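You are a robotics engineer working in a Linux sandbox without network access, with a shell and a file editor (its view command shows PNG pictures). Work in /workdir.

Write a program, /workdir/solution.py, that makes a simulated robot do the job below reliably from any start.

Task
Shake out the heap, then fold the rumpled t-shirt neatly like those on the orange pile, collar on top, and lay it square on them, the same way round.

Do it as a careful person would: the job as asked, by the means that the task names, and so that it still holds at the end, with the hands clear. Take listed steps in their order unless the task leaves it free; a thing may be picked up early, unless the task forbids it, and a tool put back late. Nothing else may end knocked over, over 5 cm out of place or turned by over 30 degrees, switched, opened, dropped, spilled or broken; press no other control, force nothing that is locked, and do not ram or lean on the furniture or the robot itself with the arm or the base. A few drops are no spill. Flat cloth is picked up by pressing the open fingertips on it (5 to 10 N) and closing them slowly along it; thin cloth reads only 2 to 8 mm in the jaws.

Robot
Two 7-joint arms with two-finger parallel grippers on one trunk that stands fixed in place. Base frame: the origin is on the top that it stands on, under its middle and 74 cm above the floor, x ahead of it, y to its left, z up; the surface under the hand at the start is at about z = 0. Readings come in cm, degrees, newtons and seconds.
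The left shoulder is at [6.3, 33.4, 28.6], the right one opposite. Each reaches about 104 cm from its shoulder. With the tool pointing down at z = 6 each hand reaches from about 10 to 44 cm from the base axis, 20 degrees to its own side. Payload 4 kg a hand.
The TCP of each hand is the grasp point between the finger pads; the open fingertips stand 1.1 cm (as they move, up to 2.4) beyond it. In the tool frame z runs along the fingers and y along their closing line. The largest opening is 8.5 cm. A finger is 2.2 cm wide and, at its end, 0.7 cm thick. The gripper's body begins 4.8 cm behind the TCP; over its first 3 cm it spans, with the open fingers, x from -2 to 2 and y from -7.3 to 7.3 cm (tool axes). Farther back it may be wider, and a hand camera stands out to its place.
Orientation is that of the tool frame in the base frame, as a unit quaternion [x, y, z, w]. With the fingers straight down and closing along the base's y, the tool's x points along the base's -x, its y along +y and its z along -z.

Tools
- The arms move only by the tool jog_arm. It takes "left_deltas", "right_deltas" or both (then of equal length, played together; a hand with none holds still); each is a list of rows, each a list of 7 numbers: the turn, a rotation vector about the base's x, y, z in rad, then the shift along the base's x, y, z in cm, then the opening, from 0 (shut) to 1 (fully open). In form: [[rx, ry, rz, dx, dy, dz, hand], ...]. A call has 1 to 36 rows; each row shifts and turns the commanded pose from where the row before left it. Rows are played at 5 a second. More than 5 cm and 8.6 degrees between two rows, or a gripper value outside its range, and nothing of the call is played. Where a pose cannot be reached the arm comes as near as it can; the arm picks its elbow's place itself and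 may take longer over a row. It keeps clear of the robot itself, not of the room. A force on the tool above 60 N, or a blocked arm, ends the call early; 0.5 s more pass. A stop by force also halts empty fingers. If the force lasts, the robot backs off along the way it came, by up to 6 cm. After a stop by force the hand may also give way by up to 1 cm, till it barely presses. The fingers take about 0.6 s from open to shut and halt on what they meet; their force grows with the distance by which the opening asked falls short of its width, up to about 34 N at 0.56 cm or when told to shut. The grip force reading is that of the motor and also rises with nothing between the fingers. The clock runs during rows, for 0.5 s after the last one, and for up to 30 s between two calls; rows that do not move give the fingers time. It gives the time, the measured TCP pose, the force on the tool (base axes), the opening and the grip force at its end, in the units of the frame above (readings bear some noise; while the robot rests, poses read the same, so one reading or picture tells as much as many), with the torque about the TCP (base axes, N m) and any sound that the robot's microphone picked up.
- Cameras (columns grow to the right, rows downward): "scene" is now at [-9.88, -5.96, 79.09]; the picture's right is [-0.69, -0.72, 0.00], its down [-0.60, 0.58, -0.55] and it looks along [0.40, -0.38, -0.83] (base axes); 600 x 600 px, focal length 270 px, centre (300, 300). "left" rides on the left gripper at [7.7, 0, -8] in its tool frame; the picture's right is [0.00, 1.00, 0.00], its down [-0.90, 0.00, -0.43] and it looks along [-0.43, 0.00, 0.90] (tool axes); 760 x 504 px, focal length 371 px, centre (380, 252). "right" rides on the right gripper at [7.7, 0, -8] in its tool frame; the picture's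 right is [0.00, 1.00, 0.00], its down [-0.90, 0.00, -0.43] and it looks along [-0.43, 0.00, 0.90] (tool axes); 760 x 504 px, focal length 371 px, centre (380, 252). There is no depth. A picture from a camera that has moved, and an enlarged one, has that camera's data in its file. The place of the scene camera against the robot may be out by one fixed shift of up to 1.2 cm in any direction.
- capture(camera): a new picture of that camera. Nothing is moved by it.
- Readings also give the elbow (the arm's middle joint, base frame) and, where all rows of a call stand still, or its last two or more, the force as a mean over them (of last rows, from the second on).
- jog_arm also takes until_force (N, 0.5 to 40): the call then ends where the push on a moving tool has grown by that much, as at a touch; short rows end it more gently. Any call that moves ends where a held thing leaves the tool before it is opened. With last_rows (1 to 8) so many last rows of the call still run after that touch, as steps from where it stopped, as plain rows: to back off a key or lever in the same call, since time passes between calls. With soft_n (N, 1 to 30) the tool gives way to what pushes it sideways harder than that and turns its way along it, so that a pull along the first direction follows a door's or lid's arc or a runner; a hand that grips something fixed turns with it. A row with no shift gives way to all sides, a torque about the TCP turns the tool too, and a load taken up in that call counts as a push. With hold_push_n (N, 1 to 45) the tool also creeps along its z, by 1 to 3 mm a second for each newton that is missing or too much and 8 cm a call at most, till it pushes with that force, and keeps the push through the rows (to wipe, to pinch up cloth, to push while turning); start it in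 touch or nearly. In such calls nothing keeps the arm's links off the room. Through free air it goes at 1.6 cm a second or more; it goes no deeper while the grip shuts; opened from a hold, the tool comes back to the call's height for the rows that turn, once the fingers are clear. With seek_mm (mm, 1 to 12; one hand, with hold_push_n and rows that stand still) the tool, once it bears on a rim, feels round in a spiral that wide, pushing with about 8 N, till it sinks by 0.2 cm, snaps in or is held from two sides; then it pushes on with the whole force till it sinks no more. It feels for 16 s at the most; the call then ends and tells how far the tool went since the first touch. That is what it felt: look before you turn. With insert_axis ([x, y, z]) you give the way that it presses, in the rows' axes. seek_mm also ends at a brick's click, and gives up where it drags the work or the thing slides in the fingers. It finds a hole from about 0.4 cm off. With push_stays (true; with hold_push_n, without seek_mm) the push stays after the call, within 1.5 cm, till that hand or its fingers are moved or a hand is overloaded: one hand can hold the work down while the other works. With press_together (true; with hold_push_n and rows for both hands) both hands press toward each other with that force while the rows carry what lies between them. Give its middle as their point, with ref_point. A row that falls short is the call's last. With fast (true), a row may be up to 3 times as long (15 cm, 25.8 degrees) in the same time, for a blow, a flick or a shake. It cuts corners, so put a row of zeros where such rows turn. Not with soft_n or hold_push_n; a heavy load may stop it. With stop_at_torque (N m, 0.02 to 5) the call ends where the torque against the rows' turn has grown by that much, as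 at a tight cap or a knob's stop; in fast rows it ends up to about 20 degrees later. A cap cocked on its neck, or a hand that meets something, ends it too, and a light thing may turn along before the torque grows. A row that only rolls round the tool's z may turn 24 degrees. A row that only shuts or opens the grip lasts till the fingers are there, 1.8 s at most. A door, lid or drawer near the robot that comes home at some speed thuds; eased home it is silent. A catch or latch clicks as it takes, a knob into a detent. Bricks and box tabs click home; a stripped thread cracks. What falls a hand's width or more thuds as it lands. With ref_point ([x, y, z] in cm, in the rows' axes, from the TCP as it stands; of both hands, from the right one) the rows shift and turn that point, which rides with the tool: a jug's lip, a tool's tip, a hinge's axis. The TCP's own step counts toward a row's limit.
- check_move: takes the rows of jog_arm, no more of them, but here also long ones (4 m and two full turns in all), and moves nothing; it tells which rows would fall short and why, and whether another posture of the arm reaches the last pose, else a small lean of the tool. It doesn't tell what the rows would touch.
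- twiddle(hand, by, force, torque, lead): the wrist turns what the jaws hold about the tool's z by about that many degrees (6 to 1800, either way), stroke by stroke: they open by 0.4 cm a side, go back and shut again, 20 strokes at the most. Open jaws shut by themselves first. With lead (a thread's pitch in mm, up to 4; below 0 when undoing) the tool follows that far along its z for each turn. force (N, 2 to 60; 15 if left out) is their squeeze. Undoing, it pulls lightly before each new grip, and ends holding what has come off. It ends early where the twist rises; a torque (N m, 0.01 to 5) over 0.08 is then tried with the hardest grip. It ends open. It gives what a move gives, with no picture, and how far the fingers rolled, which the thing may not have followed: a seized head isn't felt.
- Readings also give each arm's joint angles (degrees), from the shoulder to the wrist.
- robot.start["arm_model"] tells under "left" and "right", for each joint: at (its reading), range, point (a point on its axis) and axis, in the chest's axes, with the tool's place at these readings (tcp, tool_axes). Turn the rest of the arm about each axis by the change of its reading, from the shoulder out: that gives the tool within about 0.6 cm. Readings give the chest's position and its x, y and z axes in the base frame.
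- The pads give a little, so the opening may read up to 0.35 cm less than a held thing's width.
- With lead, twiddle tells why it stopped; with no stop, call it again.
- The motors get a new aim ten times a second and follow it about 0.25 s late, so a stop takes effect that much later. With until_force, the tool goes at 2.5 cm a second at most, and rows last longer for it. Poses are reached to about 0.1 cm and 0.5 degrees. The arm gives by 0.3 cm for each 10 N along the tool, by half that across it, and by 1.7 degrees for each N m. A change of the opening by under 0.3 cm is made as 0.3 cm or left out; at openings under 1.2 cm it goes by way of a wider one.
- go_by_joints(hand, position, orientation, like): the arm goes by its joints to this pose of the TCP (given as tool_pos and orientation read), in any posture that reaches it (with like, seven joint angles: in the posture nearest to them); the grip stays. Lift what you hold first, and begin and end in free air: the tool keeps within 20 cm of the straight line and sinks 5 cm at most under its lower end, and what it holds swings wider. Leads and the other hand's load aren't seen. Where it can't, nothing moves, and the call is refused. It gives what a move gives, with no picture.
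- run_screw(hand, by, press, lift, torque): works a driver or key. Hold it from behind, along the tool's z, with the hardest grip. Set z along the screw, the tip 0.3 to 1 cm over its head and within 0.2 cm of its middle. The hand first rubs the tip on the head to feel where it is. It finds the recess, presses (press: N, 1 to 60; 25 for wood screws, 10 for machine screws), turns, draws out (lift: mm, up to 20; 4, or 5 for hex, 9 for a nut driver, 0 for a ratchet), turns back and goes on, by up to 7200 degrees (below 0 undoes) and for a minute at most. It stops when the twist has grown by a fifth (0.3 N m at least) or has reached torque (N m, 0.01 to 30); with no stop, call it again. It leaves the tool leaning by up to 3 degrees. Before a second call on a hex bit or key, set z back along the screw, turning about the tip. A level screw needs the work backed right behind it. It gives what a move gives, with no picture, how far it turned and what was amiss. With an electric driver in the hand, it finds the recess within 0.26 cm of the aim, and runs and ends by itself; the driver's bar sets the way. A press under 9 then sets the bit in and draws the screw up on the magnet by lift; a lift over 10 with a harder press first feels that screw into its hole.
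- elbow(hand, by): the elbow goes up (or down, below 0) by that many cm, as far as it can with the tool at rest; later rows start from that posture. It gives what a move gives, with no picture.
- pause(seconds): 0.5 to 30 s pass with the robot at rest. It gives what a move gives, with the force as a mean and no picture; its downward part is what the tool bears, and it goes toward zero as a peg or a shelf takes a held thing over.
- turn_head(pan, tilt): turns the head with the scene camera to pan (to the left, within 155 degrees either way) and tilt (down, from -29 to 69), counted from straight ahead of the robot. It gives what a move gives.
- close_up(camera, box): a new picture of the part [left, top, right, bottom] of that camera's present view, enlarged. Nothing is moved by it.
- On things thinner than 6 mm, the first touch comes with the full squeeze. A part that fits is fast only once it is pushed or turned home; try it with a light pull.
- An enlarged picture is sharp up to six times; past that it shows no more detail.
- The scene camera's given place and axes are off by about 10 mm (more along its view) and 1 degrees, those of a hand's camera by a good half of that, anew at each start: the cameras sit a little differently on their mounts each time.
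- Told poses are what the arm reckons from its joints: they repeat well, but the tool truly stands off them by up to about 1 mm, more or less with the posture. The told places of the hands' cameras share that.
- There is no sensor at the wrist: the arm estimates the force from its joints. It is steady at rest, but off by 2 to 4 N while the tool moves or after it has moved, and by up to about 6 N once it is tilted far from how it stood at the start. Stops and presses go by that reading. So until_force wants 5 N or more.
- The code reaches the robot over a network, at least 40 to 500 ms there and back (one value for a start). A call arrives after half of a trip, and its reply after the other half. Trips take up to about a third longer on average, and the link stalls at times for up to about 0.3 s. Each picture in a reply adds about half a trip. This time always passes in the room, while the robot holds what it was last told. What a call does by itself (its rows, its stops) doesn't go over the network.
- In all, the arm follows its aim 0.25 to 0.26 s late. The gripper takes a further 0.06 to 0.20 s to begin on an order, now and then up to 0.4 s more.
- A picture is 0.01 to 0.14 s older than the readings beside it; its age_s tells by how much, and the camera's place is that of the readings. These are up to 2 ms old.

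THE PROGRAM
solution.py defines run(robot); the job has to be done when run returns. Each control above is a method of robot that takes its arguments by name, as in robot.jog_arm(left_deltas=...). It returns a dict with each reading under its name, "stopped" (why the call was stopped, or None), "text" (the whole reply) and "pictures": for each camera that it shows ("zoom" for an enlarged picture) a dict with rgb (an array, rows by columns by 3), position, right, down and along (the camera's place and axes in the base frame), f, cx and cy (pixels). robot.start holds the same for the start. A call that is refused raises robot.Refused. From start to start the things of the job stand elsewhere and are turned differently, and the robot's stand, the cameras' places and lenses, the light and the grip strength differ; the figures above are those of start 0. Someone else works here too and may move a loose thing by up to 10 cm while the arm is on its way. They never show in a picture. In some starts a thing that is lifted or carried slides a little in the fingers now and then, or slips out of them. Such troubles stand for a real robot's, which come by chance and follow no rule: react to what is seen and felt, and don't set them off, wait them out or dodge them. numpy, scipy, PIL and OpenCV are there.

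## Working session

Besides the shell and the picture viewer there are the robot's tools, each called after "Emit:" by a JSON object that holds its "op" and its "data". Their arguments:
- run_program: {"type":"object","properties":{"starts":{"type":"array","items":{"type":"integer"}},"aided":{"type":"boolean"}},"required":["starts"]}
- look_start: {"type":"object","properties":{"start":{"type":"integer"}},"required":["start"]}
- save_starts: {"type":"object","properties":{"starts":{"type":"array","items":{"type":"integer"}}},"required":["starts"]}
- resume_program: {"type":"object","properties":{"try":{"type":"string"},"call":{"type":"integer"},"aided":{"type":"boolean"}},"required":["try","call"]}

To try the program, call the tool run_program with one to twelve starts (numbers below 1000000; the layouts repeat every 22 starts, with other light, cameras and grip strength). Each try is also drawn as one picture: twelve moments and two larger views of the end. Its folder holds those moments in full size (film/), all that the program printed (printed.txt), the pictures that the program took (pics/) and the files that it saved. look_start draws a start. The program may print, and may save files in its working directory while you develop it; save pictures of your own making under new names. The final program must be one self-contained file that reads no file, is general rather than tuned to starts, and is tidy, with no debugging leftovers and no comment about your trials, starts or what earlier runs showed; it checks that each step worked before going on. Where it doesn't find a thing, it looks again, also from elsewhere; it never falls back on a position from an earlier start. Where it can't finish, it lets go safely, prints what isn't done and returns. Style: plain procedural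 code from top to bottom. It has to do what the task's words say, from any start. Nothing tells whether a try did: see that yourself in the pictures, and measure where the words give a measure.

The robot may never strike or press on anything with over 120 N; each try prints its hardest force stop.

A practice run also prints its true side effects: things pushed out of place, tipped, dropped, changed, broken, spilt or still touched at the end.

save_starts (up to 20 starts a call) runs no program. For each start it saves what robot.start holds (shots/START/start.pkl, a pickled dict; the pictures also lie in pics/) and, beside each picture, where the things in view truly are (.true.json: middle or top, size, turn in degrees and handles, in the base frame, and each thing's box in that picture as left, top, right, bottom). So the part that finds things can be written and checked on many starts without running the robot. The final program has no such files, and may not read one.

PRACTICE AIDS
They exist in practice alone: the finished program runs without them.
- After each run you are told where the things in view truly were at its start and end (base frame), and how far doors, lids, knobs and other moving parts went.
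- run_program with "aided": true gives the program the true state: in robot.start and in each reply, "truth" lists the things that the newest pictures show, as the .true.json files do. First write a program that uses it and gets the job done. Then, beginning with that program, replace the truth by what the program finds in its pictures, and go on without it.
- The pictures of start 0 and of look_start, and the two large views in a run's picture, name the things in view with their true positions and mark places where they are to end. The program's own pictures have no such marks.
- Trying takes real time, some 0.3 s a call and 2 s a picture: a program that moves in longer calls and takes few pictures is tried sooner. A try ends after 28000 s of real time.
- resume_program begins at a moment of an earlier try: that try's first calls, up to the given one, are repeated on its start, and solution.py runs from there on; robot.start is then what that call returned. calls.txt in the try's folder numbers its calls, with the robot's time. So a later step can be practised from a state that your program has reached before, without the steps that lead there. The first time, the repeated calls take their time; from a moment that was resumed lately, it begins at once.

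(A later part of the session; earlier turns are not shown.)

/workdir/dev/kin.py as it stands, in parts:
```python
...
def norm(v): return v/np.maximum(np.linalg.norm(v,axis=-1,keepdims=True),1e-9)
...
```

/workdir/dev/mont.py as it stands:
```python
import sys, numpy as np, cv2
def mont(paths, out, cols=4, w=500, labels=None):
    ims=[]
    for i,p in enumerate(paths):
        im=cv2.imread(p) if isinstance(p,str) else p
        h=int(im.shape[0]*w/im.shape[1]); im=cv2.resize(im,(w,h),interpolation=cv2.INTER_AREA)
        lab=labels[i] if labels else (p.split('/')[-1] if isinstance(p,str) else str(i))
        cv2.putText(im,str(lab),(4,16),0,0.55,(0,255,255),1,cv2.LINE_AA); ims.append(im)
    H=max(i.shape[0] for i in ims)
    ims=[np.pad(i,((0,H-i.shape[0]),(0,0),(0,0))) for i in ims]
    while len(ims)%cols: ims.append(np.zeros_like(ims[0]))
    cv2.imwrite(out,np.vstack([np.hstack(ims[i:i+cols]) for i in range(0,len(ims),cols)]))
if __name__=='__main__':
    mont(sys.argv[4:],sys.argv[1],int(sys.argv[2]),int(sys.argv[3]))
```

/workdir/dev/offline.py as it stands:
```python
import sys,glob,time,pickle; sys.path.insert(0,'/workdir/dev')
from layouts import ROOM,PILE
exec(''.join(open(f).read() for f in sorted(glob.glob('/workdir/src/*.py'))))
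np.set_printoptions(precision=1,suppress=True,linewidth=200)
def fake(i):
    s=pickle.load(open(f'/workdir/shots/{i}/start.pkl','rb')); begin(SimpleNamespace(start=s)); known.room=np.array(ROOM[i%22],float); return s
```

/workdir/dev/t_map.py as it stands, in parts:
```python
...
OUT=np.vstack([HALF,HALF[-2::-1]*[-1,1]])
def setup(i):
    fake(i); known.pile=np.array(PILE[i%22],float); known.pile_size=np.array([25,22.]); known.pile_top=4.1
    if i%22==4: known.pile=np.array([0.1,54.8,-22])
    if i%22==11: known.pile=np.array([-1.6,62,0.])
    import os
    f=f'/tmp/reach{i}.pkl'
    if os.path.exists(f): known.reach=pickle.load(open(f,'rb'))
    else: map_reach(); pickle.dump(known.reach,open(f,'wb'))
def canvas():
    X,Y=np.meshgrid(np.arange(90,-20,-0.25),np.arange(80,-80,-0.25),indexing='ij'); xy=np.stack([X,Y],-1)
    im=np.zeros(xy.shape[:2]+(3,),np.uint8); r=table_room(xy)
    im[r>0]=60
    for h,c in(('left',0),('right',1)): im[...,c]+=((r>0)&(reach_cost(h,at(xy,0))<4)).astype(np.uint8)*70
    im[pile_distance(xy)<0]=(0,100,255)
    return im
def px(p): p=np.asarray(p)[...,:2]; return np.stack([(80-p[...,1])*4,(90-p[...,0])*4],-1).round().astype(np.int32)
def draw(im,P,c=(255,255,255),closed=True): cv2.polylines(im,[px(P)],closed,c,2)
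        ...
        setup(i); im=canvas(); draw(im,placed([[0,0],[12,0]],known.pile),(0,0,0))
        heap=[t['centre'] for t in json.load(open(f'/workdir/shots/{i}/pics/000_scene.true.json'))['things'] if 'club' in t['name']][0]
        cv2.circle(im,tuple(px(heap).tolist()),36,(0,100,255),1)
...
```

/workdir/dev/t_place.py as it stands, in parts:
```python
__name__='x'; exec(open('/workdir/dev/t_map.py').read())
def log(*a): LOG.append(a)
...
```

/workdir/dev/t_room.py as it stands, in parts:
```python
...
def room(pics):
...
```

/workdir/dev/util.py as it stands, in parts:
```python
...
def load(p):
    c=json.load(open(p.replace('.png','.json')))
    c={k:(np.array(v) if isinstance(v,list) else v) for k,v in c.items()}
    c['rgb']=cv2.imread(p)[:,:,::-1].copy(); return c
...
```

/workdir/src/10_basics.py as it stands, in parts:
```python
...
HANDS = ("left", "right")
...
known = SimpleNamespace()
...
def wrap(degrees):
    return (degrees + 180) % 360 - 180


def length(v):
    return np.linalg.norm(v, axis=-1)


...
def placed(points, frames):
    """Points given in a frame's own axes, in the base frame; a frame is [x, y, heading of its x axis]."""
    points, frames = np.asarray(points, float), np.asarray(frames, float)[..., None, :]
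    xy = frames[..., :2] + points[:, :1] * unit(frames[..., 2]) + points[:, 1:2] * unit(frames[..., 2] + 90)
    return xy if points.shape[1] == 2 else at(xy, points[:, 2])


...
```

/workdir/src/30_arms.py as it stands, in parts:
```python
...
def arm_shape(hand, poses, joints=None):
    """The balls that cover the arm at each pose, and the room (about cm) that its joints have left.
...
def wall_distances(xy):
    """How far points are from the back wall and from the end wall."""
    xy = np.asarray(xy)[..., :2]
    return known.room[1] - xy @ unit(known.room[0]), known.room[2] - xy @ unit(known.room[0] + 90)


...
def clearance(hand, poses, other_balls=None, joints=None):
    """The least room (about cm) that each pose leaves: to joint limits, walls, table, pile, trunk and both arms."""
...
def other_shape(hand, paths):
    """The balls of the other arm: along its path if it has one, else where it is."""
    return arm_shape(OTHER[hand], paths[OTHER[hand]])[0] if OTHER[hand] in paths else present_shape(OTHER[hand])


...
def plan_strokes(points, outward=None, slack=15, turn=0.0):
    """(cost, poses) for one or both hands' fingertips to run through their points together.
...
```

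```bash
cd /workdir; cat > dev/t_lay.py <<'EOF'
__name__='x'; exec(open('/workdir/dev/t_map.py').read())
ims=[]; L=(0,8,1,2,3,5,7,17,4,11,13,20)
for i in range(22):
    setup(i)
    if abs(wrap(known.pile[2]-known.room[0]))>90: known.pile[2]+=180
    heap=[t['centre'] for t in json.load(open(f'/workdir/shots/{i}/pics/000_scene.true.json'))['things'] if 'club' in t['name']]
    print(i,known.room,'pile',known.pile,'wall d',np.array(wall_distances(known.pile[:2])),'shoulder d',np.array([length(known.pile[:2]-known.shoulder[h][:2]) for h in HANDS]),'heap',np.array(heap[0][:2]) if heap else None)
    if i in L:
        im=canvas(); draw(im,placed([[0,0],[12,0]],known.pile),(0,0,0))
        if heap: cv2.circle(im,tuple(px(heap[0]).tolist()),36,(0,100,255),1)
        for h in HANDS: cv2.circle(im,tuple(px(known.shoulder[h]).tolist()),20,(255,255,255),1)
        draw(im,placed(OUT-[0,23],np.array([60,50,0.])),(255,255,255))
        ims.append((L.index(i),im))
mont([im for _,im in sorted(ims,key=lambda x:x[0])],'/workdir/view/a.png',4,450,L)
EOF
cd dev && time python3 t_lay.py
```

```text
0 [225.   30.2  84.2] pile [ 49.7 -25.7 232. ] wall d [47.2 30.9] shoulder d [73.2 44.3] heap [ 36.  -47.5]
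1 [315.   47.8  70.2] pile [ 32.7  38.8 -41. ] wall d [52.1 19.6] shoulder d [27.3 76.6] heap [52.2  8.1]
2 [315.   44.8  79.8] pile [ 37.1  38.1 -50. ] wall d [45.5 26.6] shoulder d [31.5 77.6] heap [57.6 15. ]
3 [315.   45.8  70.2] pile [ 34.2  40.8 -40. ] wall d [50.5 17.2] shoulder d [29.3 79. ] heap [53.3  9.1]
4 [ 0.  50.2 78. ] pile [  0.1  54.8 -22. ] wall d [50.1 23.2] shoulder d [22.6 88. ] heap [31.5 46.7]
5 [315.   46.8  80.8] pile [ 39.1  48.3 -44. ] wall d [53.3 19. ] shoulder d [36.5 87.8] heap [56.9 15.3]
6 [315.   45.   79.2] pile [ 38.2  43.5 -69. ] wall d [48.7 21.4] shoulder d [33.9 83. ] heap [54.9 16. ]
7 [315.   41.2  80.2] pile [ 38.9  46.  -29. ] wall d [46.2 20.2] shoulder d [35.4 85.6] heap [62.7 23.1]
8 [225.   30.5  84. ] pile [ 54.9 -25.  204. ] wall d [51.6 27.5] shoulder d [75.9 49.6] heap [ 32.1 -58.3]
9 [315.   42.8  79.8] pile [ 33.6  43.2 -40. ] wall d [49.6 25.5] shoulder d [29.4 81. ] heap [62.4 25.8]
10 [315.   44.8  77.2] pile [ 32.6  40.6 -49. ] wall d [50.5 25.4] shoulder d [27.7 78.3] heap [66.6 19.6]
11 [ 0.  50.2 78.8] pile [-1.6 62.   0. ] wall d [51.8 16.8] shoulder d [30.  95.3] heap [35.7 58.4]
12 [315.   45.8  70.2] pile [ 37.1  37.4 -46. ] wall d [46.  17.5] shoulder d [31.4 77. ] heap [58.1 16.9]
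13 [315.   44.8  79.8] pile [ 42.2  43.3 -32. ] wall d [45.6 19.3] shoulder d [37.7 84.5] heap [65.5 22.8]
14 [225.   30.2  84.2] pile [ 55.2 -20.7 228. ] wall d [54.6 30.5] shoulder d [72.8 50.7] heap [ 34.3 -57.6]
15 [315.   44.2  78.8] pile [ 39.6  40.7 -36. ] wall d [45. 22.] shoulder d [34.5 81. ] heap [60.4 24.9]
16 [315.   44.8  79.8] pile [ 35.2  44.5 -64. ] wall d [51.4 23.4] shoulder d [31.4 82.8] heap [62.  23.9]
17 [315.   45.2  75.2] pile [ 31.6  39.7 -48. ] wall d [50.9 24.8] shoulder d [26.5 77.1] heap [53.7 12.6]
18 [225.   30.   84.2] pile [ 47.8 -26.2 228. ] wall d [45.3 31.9] shoulder d [72.5 42.4] heap [ 36.  -59.2]
19 [315.   45.2  79.8] pile [ 35.3  35.9 -56. ] wall d [45.6 29.5] shoulder d [29.5 74.9] heap [62.9 27.3]
20 [315.   45.   80.2] pile [ 40.3  44.4 -37. ] wall d [47.9 20.3] shoulder d [36.2 84.7] heap [63.8 25.9]
21 [315.   45.2  79.2] pile [ 34.9  38.6 -57. ] wall d [47.8 27.2] shoulder d [29.4 77.2] heap [64.1 19.3]
real	0m27.487s
user	0m27.067s
sys	0m0.417s
```

View /workdir/view/a.png

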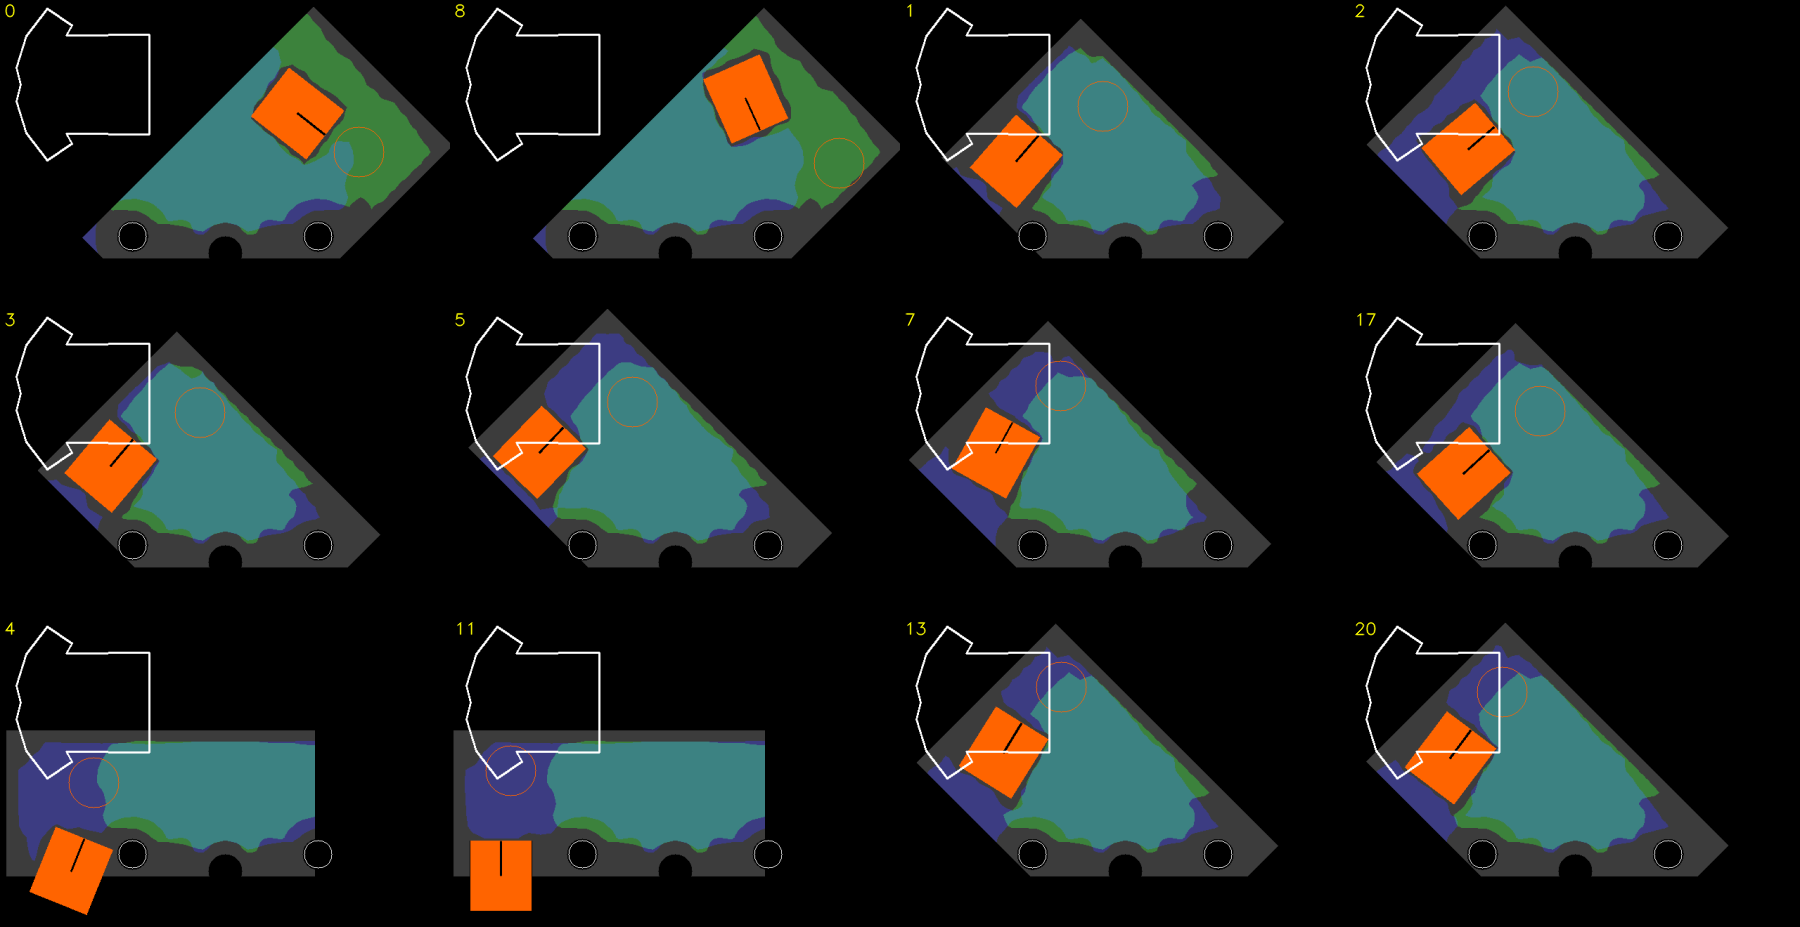

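```bash
cd /workdir; cat dev/mk.sh; cp solution.py /tmp/sol_011.py; cat > solution.py <<'EOF'
import time
def run(robot):
    t=time.time()
    for i in range(6): robot.capture(camera="scene")
    print("from",round(t)%10000,"to",round(time.time())%10000)
EOF
```

```text
#!/bin/bash
# practice build: sources + logging + an experiment
cd /workdir; cat $(ls src/*.py | grep -v 99_) dev/devtools.py $1 > solution.py; python3 -m py_compile solution.py && echo built; date
```

Emit:
{"op": "resume_program", "data": {"try": "011_start0", "call": 2, "aided": true}}

```text
start 0: the program ran to its end; ended at 4 s after 6 calls; force stops 0; side effects: none; picture: runs/012_start0/film.png
truly, at the start (base frame, cm): orange club t-shirt middle [36.0, -47.5, 3.5], its own corners (two of the hem, then the upper outer ends) [[42.5, -42.9, 0.2], [37.7, -49.0, 0.1], [28.6, -40.8, 0.1], [45.2, -49.5, 0.3]], the middle of its top edge [25.5, -49.1, 0.2], 17% lying open; folded orange t-shirt middle [49.7, -25.7, 3.1], turned 142.0 degrees; folded orange t-shirt middle [49.5, -27.3, 1.0], turned 139.0 degrees
truly, at the end (base frame, cm): orange club t-shirt middle [36.0, -47.5, 3.5], its own corners (two of the hem, then the upper outer ends) [[42.5, -42.9, 0.2], [37.7, -49.0, 0.1], [28.6, -40.8, 0.1], [45.2, -49.5, 0.3]], the middle of its top edge [25.5, -49.1, 0.2], 17% lying open; folded orange t-shirt middle [49.7, -25.7, 3.1], turned 142.0 degrees; folded orange t-shirt middle [49.5, -27.3, 1.0], turned 139.0 degrees
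from 4266 to 4272
```

Emit:
{"op": "resume_program", "data": {"try": "011_start1", "call": 2, "aided": true}}

```text
start 1: the program ran to its end; ended at 5 s after 6 calls; force stops 0; side effects: none; picture: runs/013_start1/film.png
truly, at the start (base frame, cm): orange club t-shirt middle [52.2, 8.1, 3.5], its own corners (two of the hem, then the upper outer ends) [[46.7, 14.0, 0.2], [53.4, 10.0, 0.1], [46.4, -0.1, 0.1], [53.0, 17.5, 0.3]], the middle of its top edge [55.1, -2.1, 0.2], 17% lying open; folded orange t-shirt middle [32.7, 38.8, 3.1], turned -131.0 degrees; folded orange t-shirt middle [34.1, 38.5, 1.0], turned -133.0 degrees
truly, at the end (base frame, cm): orange club t-shirt middle [52.2, 8.1, 3.5], its own corners (two of the hem, then the upper outer ends) [[46.7, 14.0, 0.2], [53.4, 10.0, 0.1], [46.4, -0.1, 0.1], [53.0, 17.5, 0.3]], the middle of its top edge [55.1, -2.1, 0.2], 17% lying open
from 4329 to 4334
```

```bash
cd /workdir; cp /tmp/sol_011.py solution.py; for s in 5 20 6; do echo "=== $s"; grep -v "^      own" runs/011_start$s/log.txt | grep -B9 -m1 -E "too near|FAILED" | cut -c1-420; done
```

```text
=== 5
[39 jog_arm14 t=90.6 wall=94/1183] L[38.7  6.   2.8] y-38 l-0,-0 w0.24 F[2.  2.4 7.9]  
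PINCH ok [0.24]
spread (np.float64(8.600911982243623), array([10.8, 17. , 80. ]), -1) 28.439477668802965
[40 jog_arm14 t=94.8 wall=84/1268] L[51.3 31.7 41.1] y-10 l0,-0 w0.2 F[ 1.2 -1.  -0.9] R[43.6 -9.9 41.6] y99 l10,-17 w0.41 F[-0.8 -0.3  0.2]  
[41 jog_arm1 t=97.6 wall=36/1304] L[52. 36. 41.] y-10 l0,-0 w0.2 F[-0.3 -2.2 -0.8] R[ 42.8 -14.2  41.6] y98 l10,-18 w0.41 F[ 0.1  1.5 -0.5]  
[42 jog_arm1 t=100.1 wall=26/1331] L[52.8 40.2 41. ] y-9 l0,-1 w0.24 F[-0.9 -7.7 -1.4]  
[43 jog_arm1 t=102.7 wall=38/1369] L[53.5 45.  40.9] y-10 l0,-1 w0.2 F[ 0.5 -0.1 -0.4] stopped in row 1 (right hand): the held thing left the tool; the commanded pose is now the measured one 
stretch 60.84365716349933
[44 jog_arm10 t=106.2 wall=49/1418] L[52.8 39.8 41.5] y-10 l0,-0 w0.2 F[-1.1 -0.3 -0.8] R[ 42.  -17.7  41.6] y96 l11,-28 w0.0 F[-0.4 -1.   0. ]  
FAILED the shirt slipped from the fingers
=== 20
    try: _pinch(paths,outward,opening); log('PINCH ok',[known.reading[h+'_width'] for h in paths]); return
         ~~~~~~^^^^^^^^^^^^^^^^^^^^^^^
  File "solution.py", line 950, in pinch
    play({h: [changed(poses[h], z * UP) for z in (3.5, 0.6)] for h in paths})
    ~~~~^^^^^^^^^^^^^^^^^^^^^^^^^^^^^^^^^^^^^^^^^^^^^^^^^^^^^^^^^^^^^^^^^^^^^
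  File "solution.py", line 535, in play
    count, deltas = safe_rows({h: poses[:37] for h, poses in rows.items()}), {}
                    ~~~~~~~~~^^^^^^^^^^^^^^^^^^^^^^^^^^^^^^^^^^^^^^^^^^^^^^
  File "solution.py", line 527, in safe_rows
    raise Failed("an arm would come too near something")
=== 6
  File "solution.py", line 1098, in shake_and_lay
    follow({h: path[1:] for h, path in paths.items()}, 4.0)
    ~~~~~~^^^^^^^^^^^^^^^^^^^^^^^^^^^^^^^^^^^^^^^^^^^^^^^^^
  File "solution.py", line 959, in follow
    done = play({h: changed(path, opening=0) for h, path in paths.items()}, step, **options)
  File "solution.py", line 535, in play
    count, deltas = safe_rows({h: poses[:37] for h, poses in rows.items()}), {}
                    ~~~~~~~~~^^^^^^^^^^^^^^^^^^^^^^^^^^^^^^^^^^^^^^^^^^^^^^
  File "solution.py", line 527, in safe_rows
    raise Failed("an arm would come too near something")
```

```bash
cd /workdir; for s in 20 6 7 3 17; do echo "=== $s"; grep -v "^      own" runs/011_start$s/log.txt | grep -E "^\[|raise|reset|FAILED|ELBOW|^Traceback" | grep -v "raise Failed" | grep -B6 -m1 -E "^Traceback|too near" | cut -c1-520; done
```

```text
=== 20
[73 jog_arm11 t=160.9 wall=8/1685] L[40.4  1.  10.6] y26 l-9,-4 w3.48 F[ 3.   0.3 -0.7] R[ 9.3 -8.8 10.3] y11 l-39,-8 w3.55 F[ 0.5  3.3 -1.8]  
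   raise right [2 3]
[74 elbow0 t=162.4 wall=2/1687] L[40.4  1.  10.6] y26 l-9,-4 w3.48 F[ 3.   0.3 -0.7] R[ 9.3 -8.8 10.3] y11 l-39,-8 w3.55 F[ 0.4  3.4 -1.9]  ['right hand out of reach, approached as far as the arm can: row 1']
[75 jog_arm1 t=163.9 wall=2/1689] L[40.3  0.9  8.3] y26 l-9,-4 w3.48 F[0.9 1.4 1. ] R[ 7.9 -7.4  8.1] y11 l-39,-8 w3.52 F[-0.3  1.5 -1.4]  
   raise right [1 2]
[76 elbow0 t=164.8 wall=1/1690] L[40.3  0.9  8.3] y26 l-9,-4 w3.48 F[0.9 1.3 1. ] R[ 7.9 -7.4  8.1] y11 l-39,-8 w3.52 F[-0.2  1.6 -1.4]  ['right hand out of reach, approached as far as the arm can: row 1']
Traceback (most recent call last):
=== 6
[83 jog_arm1 t=189.9 wall=7/2000] L[53.1  2.2 10.8] y-165 l19,-4 w0.32 F[-4.4 -2.   1.8] R[13.1 -9.6 10.8] y30 l-19,14 w0.36 F[ 5.7  4.2 -1.3]  
   raise right [2]
[84 elbow0 t=190.9 wall=8/2008] L[53.   2.3 10.8] y-165 l19,-4 w0.32 F[-4.2 -1.5  2. ] R[13.1 -9.6 10.8] y30 l-19,14 w0.36 F[ 5.8  4.6 -1.3]  ['right hand out of reach, approached as far as the arm can: row 1']
[85 jog_arm1 t=191.9 wall=7/2015] L[53.8 -0.4  8.5] y-165 l19,-6 w0.32 F[-4.3 -0.8  2.3] R[ 13.9 -12.2   8.4] y30 l-18,12 w0.36 F[5.2 2.3 0.3]  
   raise right [1]
[86 elbow0 t=193.0 wall=7/2023] L[53.8 -0.4  8.5] y-165 l19,-6 w0.32 F[-4.2 -0.6  2.4] R[ 13.9 -12.2   8.4] y30 l-18,12 w0.36 F[5.2 2.3 0.5]  ['right hand out of reach, approached as far as the arm can: row 1']
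Traceback (most recent call last):
=== 7
[54 jog_arm14 t=130.7 wall=47/1295] L[34.3 32.2 55.2] y34 l17,-10 w0.28 F[ 0.7 -1.1  1.8] R[10.4 13.1 54.8] y49 l-21,21 w0.4 F[-0.9 -0.5  0.1]  
[55 jog_arm1 t=133.5 wall=26/1321] L[38.  34.8 55.1] y34 l17,-10 w0.28 F[-1.8 -2.8  2.6] R[ 6.8 10.5 54.6] y49 l-21,21 w0.4 F[0.7 0.  0.9]  
[56 jog_arm1 t=136.1 wall=21/1342] L[41.5 37.3 55.1] y34 l17,-10 w0.28 F[-4.3 -4.8  2.2]  
[57 jog_arm1 t=138.4 wall=21/1363] L[43.6 38.6 55.2] y34 l17,-10 w0.28 F[-8.4 -5.6  1.7] stopped in row 1 (left hand): the force on the tool changed by as much as was asked; the commanded pose now lies on the row's line, as far along as the tool got 
   raise right [ 1  2  3  4  5  6  7  8  9 10]
[58 elbow0 t=139.5 wall=10/1373] L[43.6 38.6 55.2] y34 l16,-11 w0.28 F[-9.2 -6.2  2. ] R[ 7.9 11.  54.7] y49 l-21,21 w0.28 F[6.1 4.2 0.9]  ['right hand out of reach, approached as far as the arm can: row 1']
Traceback (most recent call last):
=== 3
[53 jog_arm14 t=126.0 wall=44/1265] L[36.4 28.2 55. ] y49 l17,-10 w0.32 F[ 1.3 -1.3 -2.5] R[12.3  9.  54.7] y34 l-21,21 w0.32 F[ 0.  -0.9  0. ]  
[54 jog_arm1 t=129.6 wall=34/1300] L[40.  30.7 55. ] y50 l17,-10 w0.32 F[-1.3 -1.7 -1.5] R[ 8.6  6.4 54.6] y34 l-21,21 w0.32 F[1.5 2.  1.3]  
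[55 jog_arm1 t=132.1 wall=23/1322] L[43.6 33.2 55. ] y50 l17,-10 w0.32 F[-5.1 -4.  -1.4]  
[56 jog_arm1 t=133.3 wall=16/1338] L[45.1 34.2 55. ] y49 l17,-10 w0.32 F[-0.4 -1.  -2. ] stopped in row 1 (right hand): the held thing left the tool; the commanded pose is now the measured one 
   raise right [ 1  2  3  4  5  6  7  8  9 10]
[57 elbow0 t=134.4 wall=12/1350] L[45.1 34.2 54.9] y50 l17,-10 w0.32 F[-0.7 -1.4 -1.3] R[ 8.6  6.4 54.6] y34 l-21,21 w0.0 F[ 0.4 -0.4  0.7]  ['right hand out of reach, approached as far as the arm can: row 1']
Traceback (most recent call last):
=== 17
[81 jog_arm1 t=159.8 wall=9/1748] L[49.  43.5 36.5] y-89 l21,-21 w0.56 F[-5.4 -3.2 -1.3] R[ 3.7 14.7 36.6] y-57 l-28,11 w0.33 F[ 5.9  1.9 -0.3]  
   raise right [2 3]
[82 elbow0 t=160.8 wall=9/1758] L[49.  43.4 36.4] y-89 l21,-21 w0.56 F[-4.6 -3.7 -1. ] R[ 3.7 14.7 36.5] y-57 l-28,12 w0.33 F[ 6.   1.6 -0.6]  ['right hand out of reach, approached as far as the arm can: row 1']
[83 jog_arm1 t=161.7 wall=7/1765] L[50.5 40.9 34.1] y-89 l21,-21 w0.56 F[-3.9 -4.7 -0.2] R[ 5.1 12.2 34.2] y-57 l-28,11 w0.33 F[ 5.4  3.1 -1.6]  
   raise right [1 2]
[84 elbow0 t=162.6 wall=7/1772] L[50.5 40.9 34.1] y-89 l21,-21 w0.56 F[-4.3 -4.9 -0.7] R[ 5.1 12.2 34.2] y-57 l-28,12 w0.33 F[ 5.5  3.3 -2. ]  ['right hand out of reach, approached as far as the arm can: row 1']
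FAILED an arm would come too near something
```

```bash
cd /workdir/dev; cat > t_two.py <<'EOF'
__name__='x'; exec(open('/workdir/dev/t_map.py').read())
def parts(hand,pose,other):
    balls,play_left=arm_shape(hand,pose)
    return dict(play=round(float(play_left[0]),1),alone=round(float(clearance(hand,pose)[0]),1),both=round(float(clearance(hand,pose,other)[0]),1))
for i in map(int,sys.argv[1:]):
    setup(i)
    if abs(wrap(known.pile[2]-known.room[0]))>90: known.pile[2]+=180
    e=-11; t=4.1; drop=23
    P=[placed(np.array([[e+w,x,t+z] for w,z in((0,1.8),(3,5),(0.55*drop+1,0.6*drop),(drop+1,drop),(drop+1.5,drop+3))]),known.pile) for x in(9,-9)]
    for closing in(0,90):
        best=min((plan_strokes(dict(zip(o,P)),known.pile[2]+closing,0) for o in(HANDS,HANDS[::-1])),key=lambda p:p[0])
        print(i,closing,round(best[0]),[ (h,best[1][h][0,3].round(),best[1][h][[0,2,4],4:6].round().tolist(),clearance(h,best[1][h],other_shape(h,best[1])).round(1).tolist()) for h in HANDS])
EOF
time python3 t_two.py 0 8 14 1 2 3 5 6 7 9 13 17 20 21
```

```text
0 0 4 [('left', np.float64(-38.0), [[8.0, -6.0], [8.0, -6.0], [10.0, -17.0]], [4.0, 4.0, 3.4, 4.3, 3.6]), ('right', np.float64(-38.0), [[0.0, -0.0], [0.0, -0.0], [0.0, -0.0]], [4.0, 4.0, 3.4, 4.5, 3.6])]
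0 90 8 [('left', np.float64(-128.0), [[-25.0, -32.0], [-25.0, -32.0], [-25.0, -32.0]], [4.9, 4.9, 4.9, 4.9, 4.0]), ('right', np.float64(52.0), [[0.0, 0.0], [0.0, 0.0], [0.0, 0.0]], [4.9, 4.9, 4.9, 4.9, 4.9])]
8 0 3 [('left', np.float64(-66.0), [[4.0, -9.0], [4.0, -9.0], [4.0, -9.0]], [4.0, 4.0, 4.0, 4.0, 4.0]), ('right', np.float64(-66.0), [[0.0, -0.0], [0.0, -0.0], [0.0, -0.0]], [4.0, 4.0, 4.0, 4.0, 4.0])]
8 90 10 [('left', np.float64(24.0), [[27.0, 12.0], [20.0, 0.0], [17.0, -10.0]], [3.4, 4.5, 4.5, 5.7, 5.7]), ('right', np.float64(24.0), [[0.0, 0.0], [0.0, 0.0], [0.0, 0.0]], [3.4, 4.5, 4.5, 5.5, 5.3])]
14 0 4 [('left', np.float64(-42.0), [[15.0, -13.0], [15.0, -13.0], [15.0, -13.0]], [5.1, 6.1, 6.1, 5.3, 4.6]), ('right', np.float64(-42.0), [[0.0, -0.0], [0.0, -0.0], [0.0, -0.0]], [6.1, 6.1, 6.1, 5.3, 4.6])]
14 90 9 [('left', np.float64(48.0), [[-20.0, -22.0], [-11.0, -28.0], [-11.0, -28.0]], [4.0, 4.0, 5.4, 5.4, 5.4]), ('right', np.float64(48.0), [[0.0, 0.0], [0.0, 0.0], [0.0, 0.0]], [4.0, 4.0, 5.4, 5.4, 5.4])]
1 0 582 [('left', np.float64(49.0), [[7.0, 8.0], [13.0, 15.0], [13.0, 15.0]], [-4.8, 2.1, 3.7, 3.0, 2.9]), ('right', np.float64(49.0), [[0.0, 0.0], [-16.0, 39.0], [-16.0, 39.0]], [-4.8, 3.4, 3.7, 3.7, 3.7])]
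1 90 11 [('left', np.float64(-41.0), [[0.0, -0.0], [0.0, -0.0], [0.0, -0.0]], [4.0, 4.0, 3.3, 2.6, 2.5]), ('right', np.float64(139.0), [[-23.0, 20.0], [-21.0, 21.0], [-21.0, 21.0]], [4.0, 4.0, 4.3, 4.3, 3.5])]
2 0 364 [('left', np.float64(40.0), [[0.0, 0.0], [0.0, 0.0], [0.0, 0.0]], [-2.0, 3.2, 3.2, 3.2, 3.2]), ('right', np.float64(40.0), [[0.0, 0.0], [-10.0, 17.0], [-10.0, 17.0]], [-4.0, 3.2, 3.2, 3.2, 3.2])]
2 90 8 [('left', np.float64(-50.0), [[0.0, -0.0], [0.0, -0.0], [0.0, -0.0]], [4.0, 4.0, 4.0, 4.0, 4.0]), ('right', np.float64(130.0), [[-19.0, 23.0], [-19.0, 23.0], [-19.0, 23.0]], [4.0, 4.0, 4.0, 4.0, 4.0])]
3 0 448 [('left', np.float64(50.0), [[6.0, 8.0], [11.0, 28.0], [16.0, 39.0]], [-3.2, 2.4, 3.1, 4.9, 4.8]), ('right', np.float64(50.0), [[0.0, 0.0], [0.0, 70.0], [0.0, 85.0]], [-3.6, 2.7, 6.9, 4.2, 4.2])]
3 90 37 [('left', np.float64(140.0), [[31.0, -26.0], [30.0, 0.0], [30.0, 0.0]], [2.5, 3.6, 3.6, 3.5, 3.5]), ('right', np.float64(140.0), [[-31.0, 26.0], [-31.0, 26.0], [-30.0, 30.0]], [5.0, 5.3, 5.0, 3.8, 2.6])]
5 0 789 [('left', np.float64(46.0), [[14.0, 14.0], [11.0, 28.0], [11.0, 28.0]], [-6.2, 2.8, 3.5, 3.5, 3.5]), ('right', np.float64(46.0), [[14.0, 14.0], [0.0, 55.0], [0.0, 55.0]], [-6.2, 2.6, 3.5, 3.5, 3.5])]
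5 90 334 [('left', np.float64(-44.0), [[0.0, -0.0], [10.0, 0.0], [10.0, 0.0]], [3.0, 4.1, 4.0, 3.8, 3.8]), ('right', np.float64(136.0), [[-29.0, 28.0], [-16.0, 39.0], [-16.0, 39.0]], [-3.4, 5.6, 6.6, 4.6, 3.5])]
6 0 751 [('left', np.float64(21.0), [[28.0, 11.0], [20.0, 0.0], [20.0, 0.0]], [-5.3, 2.5, 5.0, 4.4, 4.3]), ('right', np.float64(21.0), [[28.0, 11.0], [0.0, 55.0], [0.0, 55.0]], [-6.7, 3.1, 4.3, 6.1, 6.1])]
6 90 24 [('left', np.float64(111.0), [[-7.0, 19.0], [-7.0, 19.0], [-7.0, 19.0]], [3.2, 3.2, 5.5, 5.5, 5.5]), ('right', np.float64(111.0), [[-14.0, 37.0], [0.0, 42.0], [0.0, 42.0]], [3.2, 3.2, 4.6, 5.5, 5.5])]
7 0 321 [('left', np.float64(-119.0), [[-5.0, -9.0], [7.0, 7.0], [7.0, 7.0]], [-2.3, 3.0, 3.3, 3.3, 3.3]), ('right', np.float64(61.0), [[15.0, 26.0], [0.0, 42.0], [0.0, 42.0]], [-2.3, 1.9, 3.3, 3.3, 3.3])]
7 90 353 [('left', np.float64(-29.0), [[0.0, -0.0], [0.0, -0.0], [7.0, 7.0]], [4.9, 6.6, 3.8, 2.7, 2.5]), ('right', np.float64(151.0), [[-35.0, 19.0], [0.0, 30.0], [0.0, 30.0]], [-3.6, 6.0, 7.6, 4.1, 2.8])]
9 0 575 [('left', np.float64(50.0), [[6.0, 8.0], [0.0, 0.0], [0.0, 0.0]], [-3.7, 3.4, 5.0, 4.1, 4.1]), ('right', np.float64(50.0), [[0.0, 0.0], [0.0, 20.0], [0.0, 20.0]], [-5.8, 3.4, 4.2, 5.5, 5.0])]
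9 90 15 [('left', np.float64(-40.0), [[0.0, -0.0], [0.0, -0.0], [0.0, -0.0]], [4.9, 5.9, 5.8, 5.9, 5.9]), ('right', np.float64(140.0), [[-31.0, 26.0], [-11.0, 28.0], [-11.0, 28.0]], [3.1, 3.7, 5.9, 5.9, 5.6])]
13 0 179 [('left', np.float64(-122.0), [[-5.0, -8.0], [7.0, 7.0], [7.0, 7.0]], [-0.8, 3.1, 3.1, 3.1, 3.1]), ('right', np.float64(58.0), [[16.0, 25.0], [0.0, 42.0], [0.0, 42.0]], [-0.9, 2.5, 3.1, 3.1, 3.1])]
13 90 287 [('left', np.float64(-32.0), [[0.0, -0.0], [7.0, 7.0], [10.0, 17.0]], [4.9, 5.3, 4.6, 4.0, 3.9]), ('right', np.float64(148.0), [[-34.0, 21.0], [0.0, 30.0], [0.0, 30.0]], [-2.5, 6.4, 6.3, 4.7, 3.3])]
17 0 631 [('left', np.float64(42.0), [[7.0, 7.0], [7.0, -7.0], [7.0, -7.0]], [-4.6, 2.7, 4.0, 4.0, 4.0]), ('right', np.float64(42.0), [[0.0, 0.0], [-10.0, 17.0], [-10.0, 17.0]], [-4.6, 2.1, 4.0, 4.0, 4.0])]
17 90 8 [('left', np.float64(-48.0), [[0.0, -0.0], [0.0, -0.0], [0.0, -0.0]], [4.0, 4.0, 4.0, 4.0, 4.0]), ('right', np.float64(132.0), [[-20.0, 22.0], [-20.0, 22.0], [-20.0, 22.0]], [3.7, 4.0, 4.0, 4.0, 4.0])]
20 0 319 [('left', np.float64(53.0), [[12.0, 16.0], [12.0, 16.0], [12.0, 16.0]], [-2.6, 3.4, 4.2, 2.8, 2.7]), ('right', np.float64(53.0), [[6.0, 8.0], [0.0, 42.0], [0.0, 42.0]], [-2.6, 3.9, 4.6, 4.6, 4.6])]
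20 90 233 [('left', np.float64(-37.0), [[0.0, -0.0], [0.0, -0.0], [10.0, 0.0]], [4.9, 5.4, 3.9, 3.6, 3.6]), ('right', np.float64(143.0), [[-32.0, 24.0], [-16.0, 39.0], [-16.0, 39.0]], [-1.6, 7.7, 7.7, 4.7, 3.5])]
21 0 520 [('left', np.float64(33.0), [[8.0, 5.0], [0.0, 0.0], [0.0, 0.0]], [-3.2, 2.7, 4.6, 4.6, 4.6]), ('right', np.float64(33.0), [[0.0, 0.0], [0.0, 20.0], [0.0, 20.0]], [-5.7, 2.7, 4.2, 4.6, 4.6])]
21 90 8 [('left', np.float64(-57.0), [[0.0, -0.0], [0.0, -0.0], [0.0, -0.0]], [4.0, 4.0, 4.0, 4.0, 4.0]), ('right', np.float64(123.0), [[-16.0, 25.0], [-16.0, 25.0], [-16.0, 25.0]], [4.0, 4.0, 4.0, 4.0, 4.0])]
real	0m4.455s
user	0m4.249s
sys	0m0.121s
```

```bash
cd /workdir; cat > dev/t_stretch.py <<'EOF'
import pickle,numpy as np,glob,re
np.set_printoptions(precision=1,suppress=True,linewidth=200)
for d in sorted(glob.glob('/workdir/runs/011_start*')):
    C=[]
    with open(d+'/calls.pkl','rb') as f:
        while True:
            try: C.append(pickle.load(f))
            except EOFError: break
    line=[]
    for i,(n,k,r) in enumerate(C):
        def T(r):
            u=np.subtract(r['left_tool_pos'],r['right_tool_pos']); s=np.linalg.norm(u); u/=s
            return f"{s:.1f}:({-np.dot(r['left_force'],u):.1f},{np.dot(r['right_force'],u):.1f})"
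        if 'until_force' in k:
            if not line: line=[T(C[i-1][2])]
            line.append(T(r)+('!' if 'left the tool' in str(r['stopped']) else ''))
        elif line:
            print(d[-7:],' '.join(line),'| next',T(r), 'w',C[i-1][2]['left_width'],C[i-1][2]['right_width']); line=[]
EOF
python3 dev/t_stretch.py
```

```text
_start0 42.9:(1.8,2.8) 51.9:(2.1,3.9) 60.6:(6.8,8.0) 64.2:(7.0,8.3) | next 62.8:(7.6,7.8) w 0.4 0.24
_start0 31.8:(2.7,1.5) 40.7:(4.2,2.9) 45.0:(6.8,6.1) | next 43.9:(4.3,4.6) w 0.28 0.44
_start1 41.5:(1.6,1.8) 45.1:(7.3,4.9) | next 42.9:(3.3,2.8) w 0.28 0.36
_start1 31.1:(-0.3,0.1) 39.8:(2.0,4.1) 42.7:(5.1,5.7) | next 41.4:(3.6,6.9) w 0.32 0.32
start13 42.6:(0.2,-0.9) 46.5:(-0.3,1.5) | next 44.7:(1.4,1.6) w 0.25 0.48
start17 42.0:(1.5,1.2) 50.7:(4.7,5.1) 55.6:(1.2,-0.1)! | next 53.8:(-0.2,0.6) w 0.26 0.0
start17 42.1:(1.7,2.0) 51.0:(3.2,1.7) 55.0:(7.5,5.5) | next 53.8:(4.8,4.7) w 0.56 0.33
_start2 42.0:(0.9,-0.1) 50.9:(3.8,4.1) 54.8:(5.5,6.8) | next 53.4:(4.3,4.8) w 0.38 0.32
_start2 42.0:(-0.9,1.4) 51.0:(2.0,2.7) 59.9:(3.9,4.8) | next 58.4:(2.3,2.2) w 0.38 0.29
_start2 42.2:(-0.5,-0.7) 51.1:(4.3,4.3) 54.3:(5.8,6.6) | next 53.0:(3.1,5.0) w 0.35 0.29
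start20 42.9:(-1.2,1.2) 46.6:(4.2,3.7) | next 44.9:(1.3,2.0) w 0.35 0.35
start20 43.4:(-0.3,0.2) 52.5:(0.2,1.4) 56.8:(2.2,3.0) | next 55.0:(2.3,1.3) w 0.33 0.25
_start3 41.5:(-0.3,0.2) 47.7:(3.3,3.5) | next 45.5:(1.5,1.9) w 0.29 0.47
_start3 30.7:(-0.2,-0.6) 39.7:(2.1,2.4) 43.9:(6.5,6.3) 45.9:(0.9,0.1)! | next 45.9:(1.4,0.1) w 0.32 0.0
_start4 42.7:(-0.6,1.3) 49.6:(3.8,5.5) | next 48.1:(2.1,3.5) w 0.44 0.44
_start4 42.9:(-0.7,2.0) 50.4:(2.5,4.8) | next 49.1:(2.9,3.2) w 0.44 0.41
_start4 43.8:(3.0,2.9) 46.5:(4.8,6.0) | next 45.2:(3.7,4.4) w 0.41 0.61
_start5 42.3:(0.8,-0.4) 51.1:(2.2,1.5) 55.2:(7.7,5.3) 60.3:(0.0,-0.5)! | next 58.5:(0.5,-1.1) w 0.2 0.0
_start5 43.6:(0.5,1.9) 52.5:(2.3,2.5) 56.5:(5.8,6.3) | next 54.9:(2.6,3.9) w 0.36 0.32
_start6 42.1:(2.6,3.9) 46.4:(5.3,8.7) | next 45.1:(2.9,7.7) w 0.32 0.4
_start6 42.1:(0.3,4.4) 51.2:(2.1,4.5) 55.7:(2.3,5.3) 60.1:(3.7,7.6) | next 58.6:(3.2,5.2) w 0.32 0.32
_start6 30.3:(0.2,2.4) 34.8:(1.8,2.7) 39.2:(2.3,4.0) 43.3:(7.1,7.7) | next 41.6:(4.2,7.8) w 0.32 0.36
_start7 41.9:(3.1,1.1) 44.5:(6.5,4.0) | next 43.3:(3.6,1.2) w 0.52 0.24
_start7 30.6:(0.1,-1.0) 39.6:(3.1,0.6) 43.6:(6.3,4.9) 45.1:(10.1,7.3) | next 45.1:(11.0,7.4) w 0.28 0.28
_start8 43.1:(1.9,0.7) 52.0:(3.3,4.6) 55.0:(9.2,6.5) | next 53.7:(6.8,2.9) w 0.29 0.4
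_start8 42.9:(2.9,0.1) 52.0:(2.5,1.7) 60.7:(6.9,4.9) 63.7:(10.7,6.6) | next 62.3:(6.0,5.1) w 0.33 0.24
_start8 43.1:(1.6,0.1) 52.1:(4.3,1.9) 57.3:(6.2,4.5) | next 56.0:(4.0,2.0) w 0.35 0.33
```

```bash
cd /workdir; grep -E "PINCH|drape|transfer|z option|^spread|^pair|stretch|boxed" runs/011_start0/log.txt | cut -c1-200; grep -E "^\[(5[1-9]|6[0-9]|7[0-9]|8[0-3]) |own" runs/011_start0/log.txt | tail -48 | cut -c1-230
```

```text
PINCH ok [0.36]
PINCH ok [0.24]
spread (np.float64(34.902885525564066), array([ 16.8, -10.8, 120. ]), -1) 29.84472561620256
stretch 64.20022764824967
pair 0 3 False True 35.37343636120189
pair 1 2 True True 35.80223456713282
  z option 1 left 68 65 [  6.    4.6 250. ]
  z option 1 right 56 46 [ 23.4 -28.  340. ]
PINCH ok [0.28, 0.44]
stretch 44.63380364836834
drape 25 13 [ 32.  -20.1  20. ]
PINCH ok [0.32, 0.72]
boxed [ 32.6 -21.6  16.2] [22.4 45.4] 0.85
transfer2 282
transfer 3 ['right'] 123.23420524597168
PINCH ok [0.4]
      own [[43.2, -30.6, 24.8], [44.3, -27.5, 52.4], [47.5, 13.3, 54.1], [44.1, -4.4, 4.6]] neck [47.6, 12.3, 26.6] open 0.11 top 54.6
[53 jog_arm1 t=131.3 wall=30/1498] L[47.4 16.  55.2] y-81 l10,-18 w0.28 F[ 1.  -6.9 -0.9] R[ 43.2 -28.9  55.2] y84 l18,-10 w0.44 F[0.8 6.1 0.8] stopped in row 1 (right hand): the force on the tool changed by as much as was asked; 
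      own [[44.2, -29.6, 24.5], [44.1, -29.6, 52.5], [47.6, 15.5, 54.1], [41.0, -3.5, 7.7]] neck [49.1, 9.0, 28.3] open 0.12 top 54.9
[54 jog_arm10 t=135.3 wall=47/1544] L[47.5 15.3 55.5] y-81 l10,-17 w0.28 F[ 0.5 -4.4 -1.1] R[ 43.2 -28.3  55.3] y84 l17,-10 w0.4 F[0.6 4.6 1.4]  
      own [[44.6, -30.1, 24.5], [44.1, -29.1, 52.6], [47.8, 14.8, 54.4], [41.9, -3.1, 7.5]] neck [48.8, 9.8, 28.0] open 0.12 top 55.0
[55 close_up {'camera': 'scene', 'box': [44, 7, 385, 348]}]
[56 jog_arm27 t=141.6 wall=71/1617] L[38.2  8.7  3.7] y-81 l-7,7 w0.28 F[-1.  -2.5  0.5] R[ 18.2 -27.4   3.6] y84 l-28,-11 w0.4 F[-1.1  2.4  2.1]  
      own [[33.9, -30.3, 1.1], [16.8, -28.2, 0.9], [38.1, 8.7, 2.4], [41.9, -3.8, 0.1]] neck [37.9, 11.5, 0.2] open 0.54 top 4.9
[57 jog_arm4 t=143.5 wall=19/1636] L[38.9  8.1 10.7] y-81 l-7,7 w3.48 F[ 0.5 -0.4 -0.3] R[ 20.7 -26.4  10.1] y84 l-28,-12 w3.52 F[-2.2 -1.6  1.2]  
      own [[33.9, -30.4, 1.2], [16.1, -27.7, 1.5], [39.4, 4.3, 1.7], [41.9, -3.8, 0.1]] neck [37.9, 11.5, 0.2] open 0.55 top 4.9
[58 jog_arm5 t=146.0 wall=3/1639] L[43.7 19.1 21.9] y-100 l0,0 w3.48 F[ 0.4 -2.4  1. ] R[ 34.1 -22.8  22. ] y100 l0,0 w3.52 F[-1.1  0.2  0.2]  
[59 close_up {'camera': 'scene', 'box': [131, 194, 379, 443]}]
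[60 jog_arm6 t=149.8 wall=4/1646] L[29.1 14.8 10.5] y-110 l3,9 w3.48 F[ 1.2 -1.7  1.5] R[ 16.  -21.3  10.5] y70 l-10,-28 w3.52 F[-1.1 -0.6  0.9]  
[61 jog_arm2 t=151.1 wall=5/1652] L[29.2 14.7  3.1] y-110 l3,9 w3.48 F[ 0.6 -0.9  1.1] R[ 16.1 -21.4   3.1] y70 l-10,-28 w3.52 F[-1.4  0.3  3.4]  
      own [[33.9, -30.4, 1.2], [16.0, -27.4, 1.7], [39.4, 4.3, 1.7], [41.9, -3.8, 0.1]] neck [37.9, 11.5, 0.2] open 0.55 top 4.9
[62 jog_arm14 t=154.5 wall=36/1688] L[30.8 14.2  2.7] y-110 l3,10 w0.32 F[-2.2 -0.5  8.6] R[ 17.6 -22.1   3. ] y70 l-10,-29 w0.72 F[-3.6  0.3  7.7]  
      own [[34.0, -30.4, 1.2], [16.6, -27.5, 1.7], [39.4, 4.4, 1.7], [41.9, -3.8, 0.1]] neck [37.9, 11.6, 0.2] open 0.53 top 4.9
[63 jog_arm16 t=158.4 wall=39/1727] L[23.1 21.4 43.3] y-70 l-7,7 w0.28 F[-0.3 -2.3 -0.7] R[ 36.5 -15.5  43.3] y110 l-0,-10 w0.68 F[-0.2  1.   0.8]  
      own [[38.3, -20.2, 18.3], [39.0, -19.9, 36.8], [27.6, 16.7, 27.3], [29.4, 12.5, 6.4]] neck [23.6, 21.7, 32.9] open 0.16 top 42.8
[64 jog_arm3 t=160.3 wall=12/1739] L[23.1 21.5 43.3] y-70 l-7,7 w0.28 F[-0.5 -2.2 -0.7] R[ 36.5 -15.5  43.3] y110 l-1,-10 w0.68 F[-0.3  0.9  0.8]  
      own [[35.3, -19.9, 18.0], [39.1, -19.9, 36.8], [27.4, 16.7, 27.3], [28.6, 12.3, 6.4]] neck [23.5, 21.8, 33.0] open 0.15 top 42.8
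[65 close_up {'camera': 'scene', 'box': [44, 113, 372, 440]}]
[66 jog_arm12 t=163.6 wall=30/1770] L[ 7.  15.6 23.5] y-70 l-7,7 w0.28 F[ 0.8 -1.6  0.6] R[ 20.6 -20.9  23.5] y110 l-7,-19 w0.68 F[0.  1.9 0.7]  
      own [[21.9, -24.1, 0.2], [22.5, -26.0, 17.1], [12.2, 11.4, 7.6], [27.5, 11.6, 0.7]] neck [7.8, 16.5, 13.3] open 0.31 top 23.0
[67 close_up {'camera': 'scene', 'box': [111, 191, 413, 493]}]
[68 jog_arm13 t=167.1 wall=41/1814] L[26.9 22.9  4.3] y-70 l-7,7 w0.28 F[-1.  -0.8  0.2] R[ 40.6 -13.6   4.3] y110 l-7,-19 w0.68 F[-1.   0.5  1.8]  
      own [[22.4, -24.1, 0.2], [40.0, -19.7, 1.1], [17.5, 13.0, 1.3], [27.9, 12.0, 0.1]] neck [19.8, 21.3, 0.7] open 0.48 top 3.9
[69 jog_arm4 t=168.9 wall=17/1831] L[27.7 22.1 11.3] y-70 l-8,7 w3.48 F[-0.3 -2.  -0.5] R[ 41.2 -11.9  11.1] y110 l-7,-19 w3.48 F[-0.4  1.9  0.8]  
      own [[22.4, -24.1, 0.2], [40.1, -19.8, 1.1], [17.5, 13.0, 1.2], [27.9, 12.0, 0.2]] neck [19.4, 21.4, 0.5] open 0.5 top 3.5
[70 jog_arm3 t=170.5 wall=3/1834] L[35.5 27.8 22. ] y-90 l0,0 w3.48 F[-0.8 -2.1  0.3] R[ 43.6 -19.4  22. ] y100 l0,0 w3.48 F[-1.1  3.   0. ]  
[71 close_up {'camera': 'scene', 'box': [128, 233, 349, 454]}]
[72 go_by_joints0 t=176.1 wall=7/1843] L[35.5 27.8 21.9] y-90 l0,0 w3.48 F[-0.4 -1.1 -0.5] R[ 43.7 -19.4  22. ] y100 l-0,-0 w3.48 F[-1.1  3.   0.1]  
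[73 jog_arm11 t=178.9 wall=4/1847] R[27.2 -1.6 10.4] y16 l-10,-3 w3.48 F[-0.7  0.9  0.9]  
[74 jog_arm2 t=180.2 wall=3/1850] R[27.3 -1.5  3. ] y16 l-10,-3 w3.48 F[-0.5  1.3  0.8]  
[75 jog_arm14 t=183.6 wall=30/1880] R[26.8  0.   2.7] y17 l-10,-3 w0.4 F[ 2.2 -3.5  9.5]  
      own [[22.5, -23.8, 0.2], [39.2, -18.3, 1.1], [17.5, 12.9, 1.3], [27.9, 12.0, 0.2]] neck [19.4, 21.4, 0.5] open 0.49 top 3.7
[76 jog_arm10 t=186.3 wall=25/1905] R[26.6  0.1 32.6] y16 l-10,-3 w0.4 F[ 0.   0.8 -1.8]  
      own [[17.5, -7.0, 6.9], [33.8, -2.2, 6.2], [27.8, 0.1, 3.2], [20.0, -2.1, 2.9]] neck [25.7, 0.5, 5.4] open 0.12 top 31.5
[77 close_up {'camera': 'scene', 'box': [144, 210, 320, 386]}]
[78 jog_arm16 t=190.5 wall=34/1942] R[ 41.4 -36.1  32.9] y139 l-10,-3 w0.36 F[-0.9  2.3 -0.4]  
      own [[51.4, -35.7, 6.2], [41.6, -30.0, 6.4], [39.4, -32.2, 4.2], [45.8, -40.7, 2.2]] neck [39.7, -35.2, 5.8] open 0.13 top 31.7
[79 close_up {'camera': 'scene', 'box': [254, 138, 405, 290]}]
[80 jog_arm16 t=194.4 wall=39/1982] R[ 57.5 -17.3   8.7] y139 l-10,-3 w0.36 F[-1.6  0.7  2. ]  
      own [[52.3, -35.9, 4.9], [43.0, -27.8, 5.4], [39.0, -32.5, 4.0], [47.8, -41.5, 2.5]] neck [40.3, -35.1, 4.0] open 0.22 top 9.7
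[81 close_up {'camera': 'scene', 'box': [193, 158, 324, 290]}]
[82 jog_arm4 t=196.3 wall=17/2001] R[ 58.2 -17.1  15.7] y140 l-10,-3 w3.48 F[ 0.3  1.5 -0.5]  
      own [[52.3, -35.9, 4.9], [42.9, -27.8, 5.4], [39.0, -32.5, 4.0], [47.8, -41.6, 2.3]] neck [40.2, -35.2, 3.9] open 0.22 top 9.4
[83 jog_arm8 t=199.4 wall=6/2008] L[35.6 27.8 22. ] y-90 l0,0 w3.48 F[-0.6 -1.5 -0.3] R[ 46.1 -33.   21.9] y80 l0,0 w3.48 F[1.1 1.7 0.4]  
```

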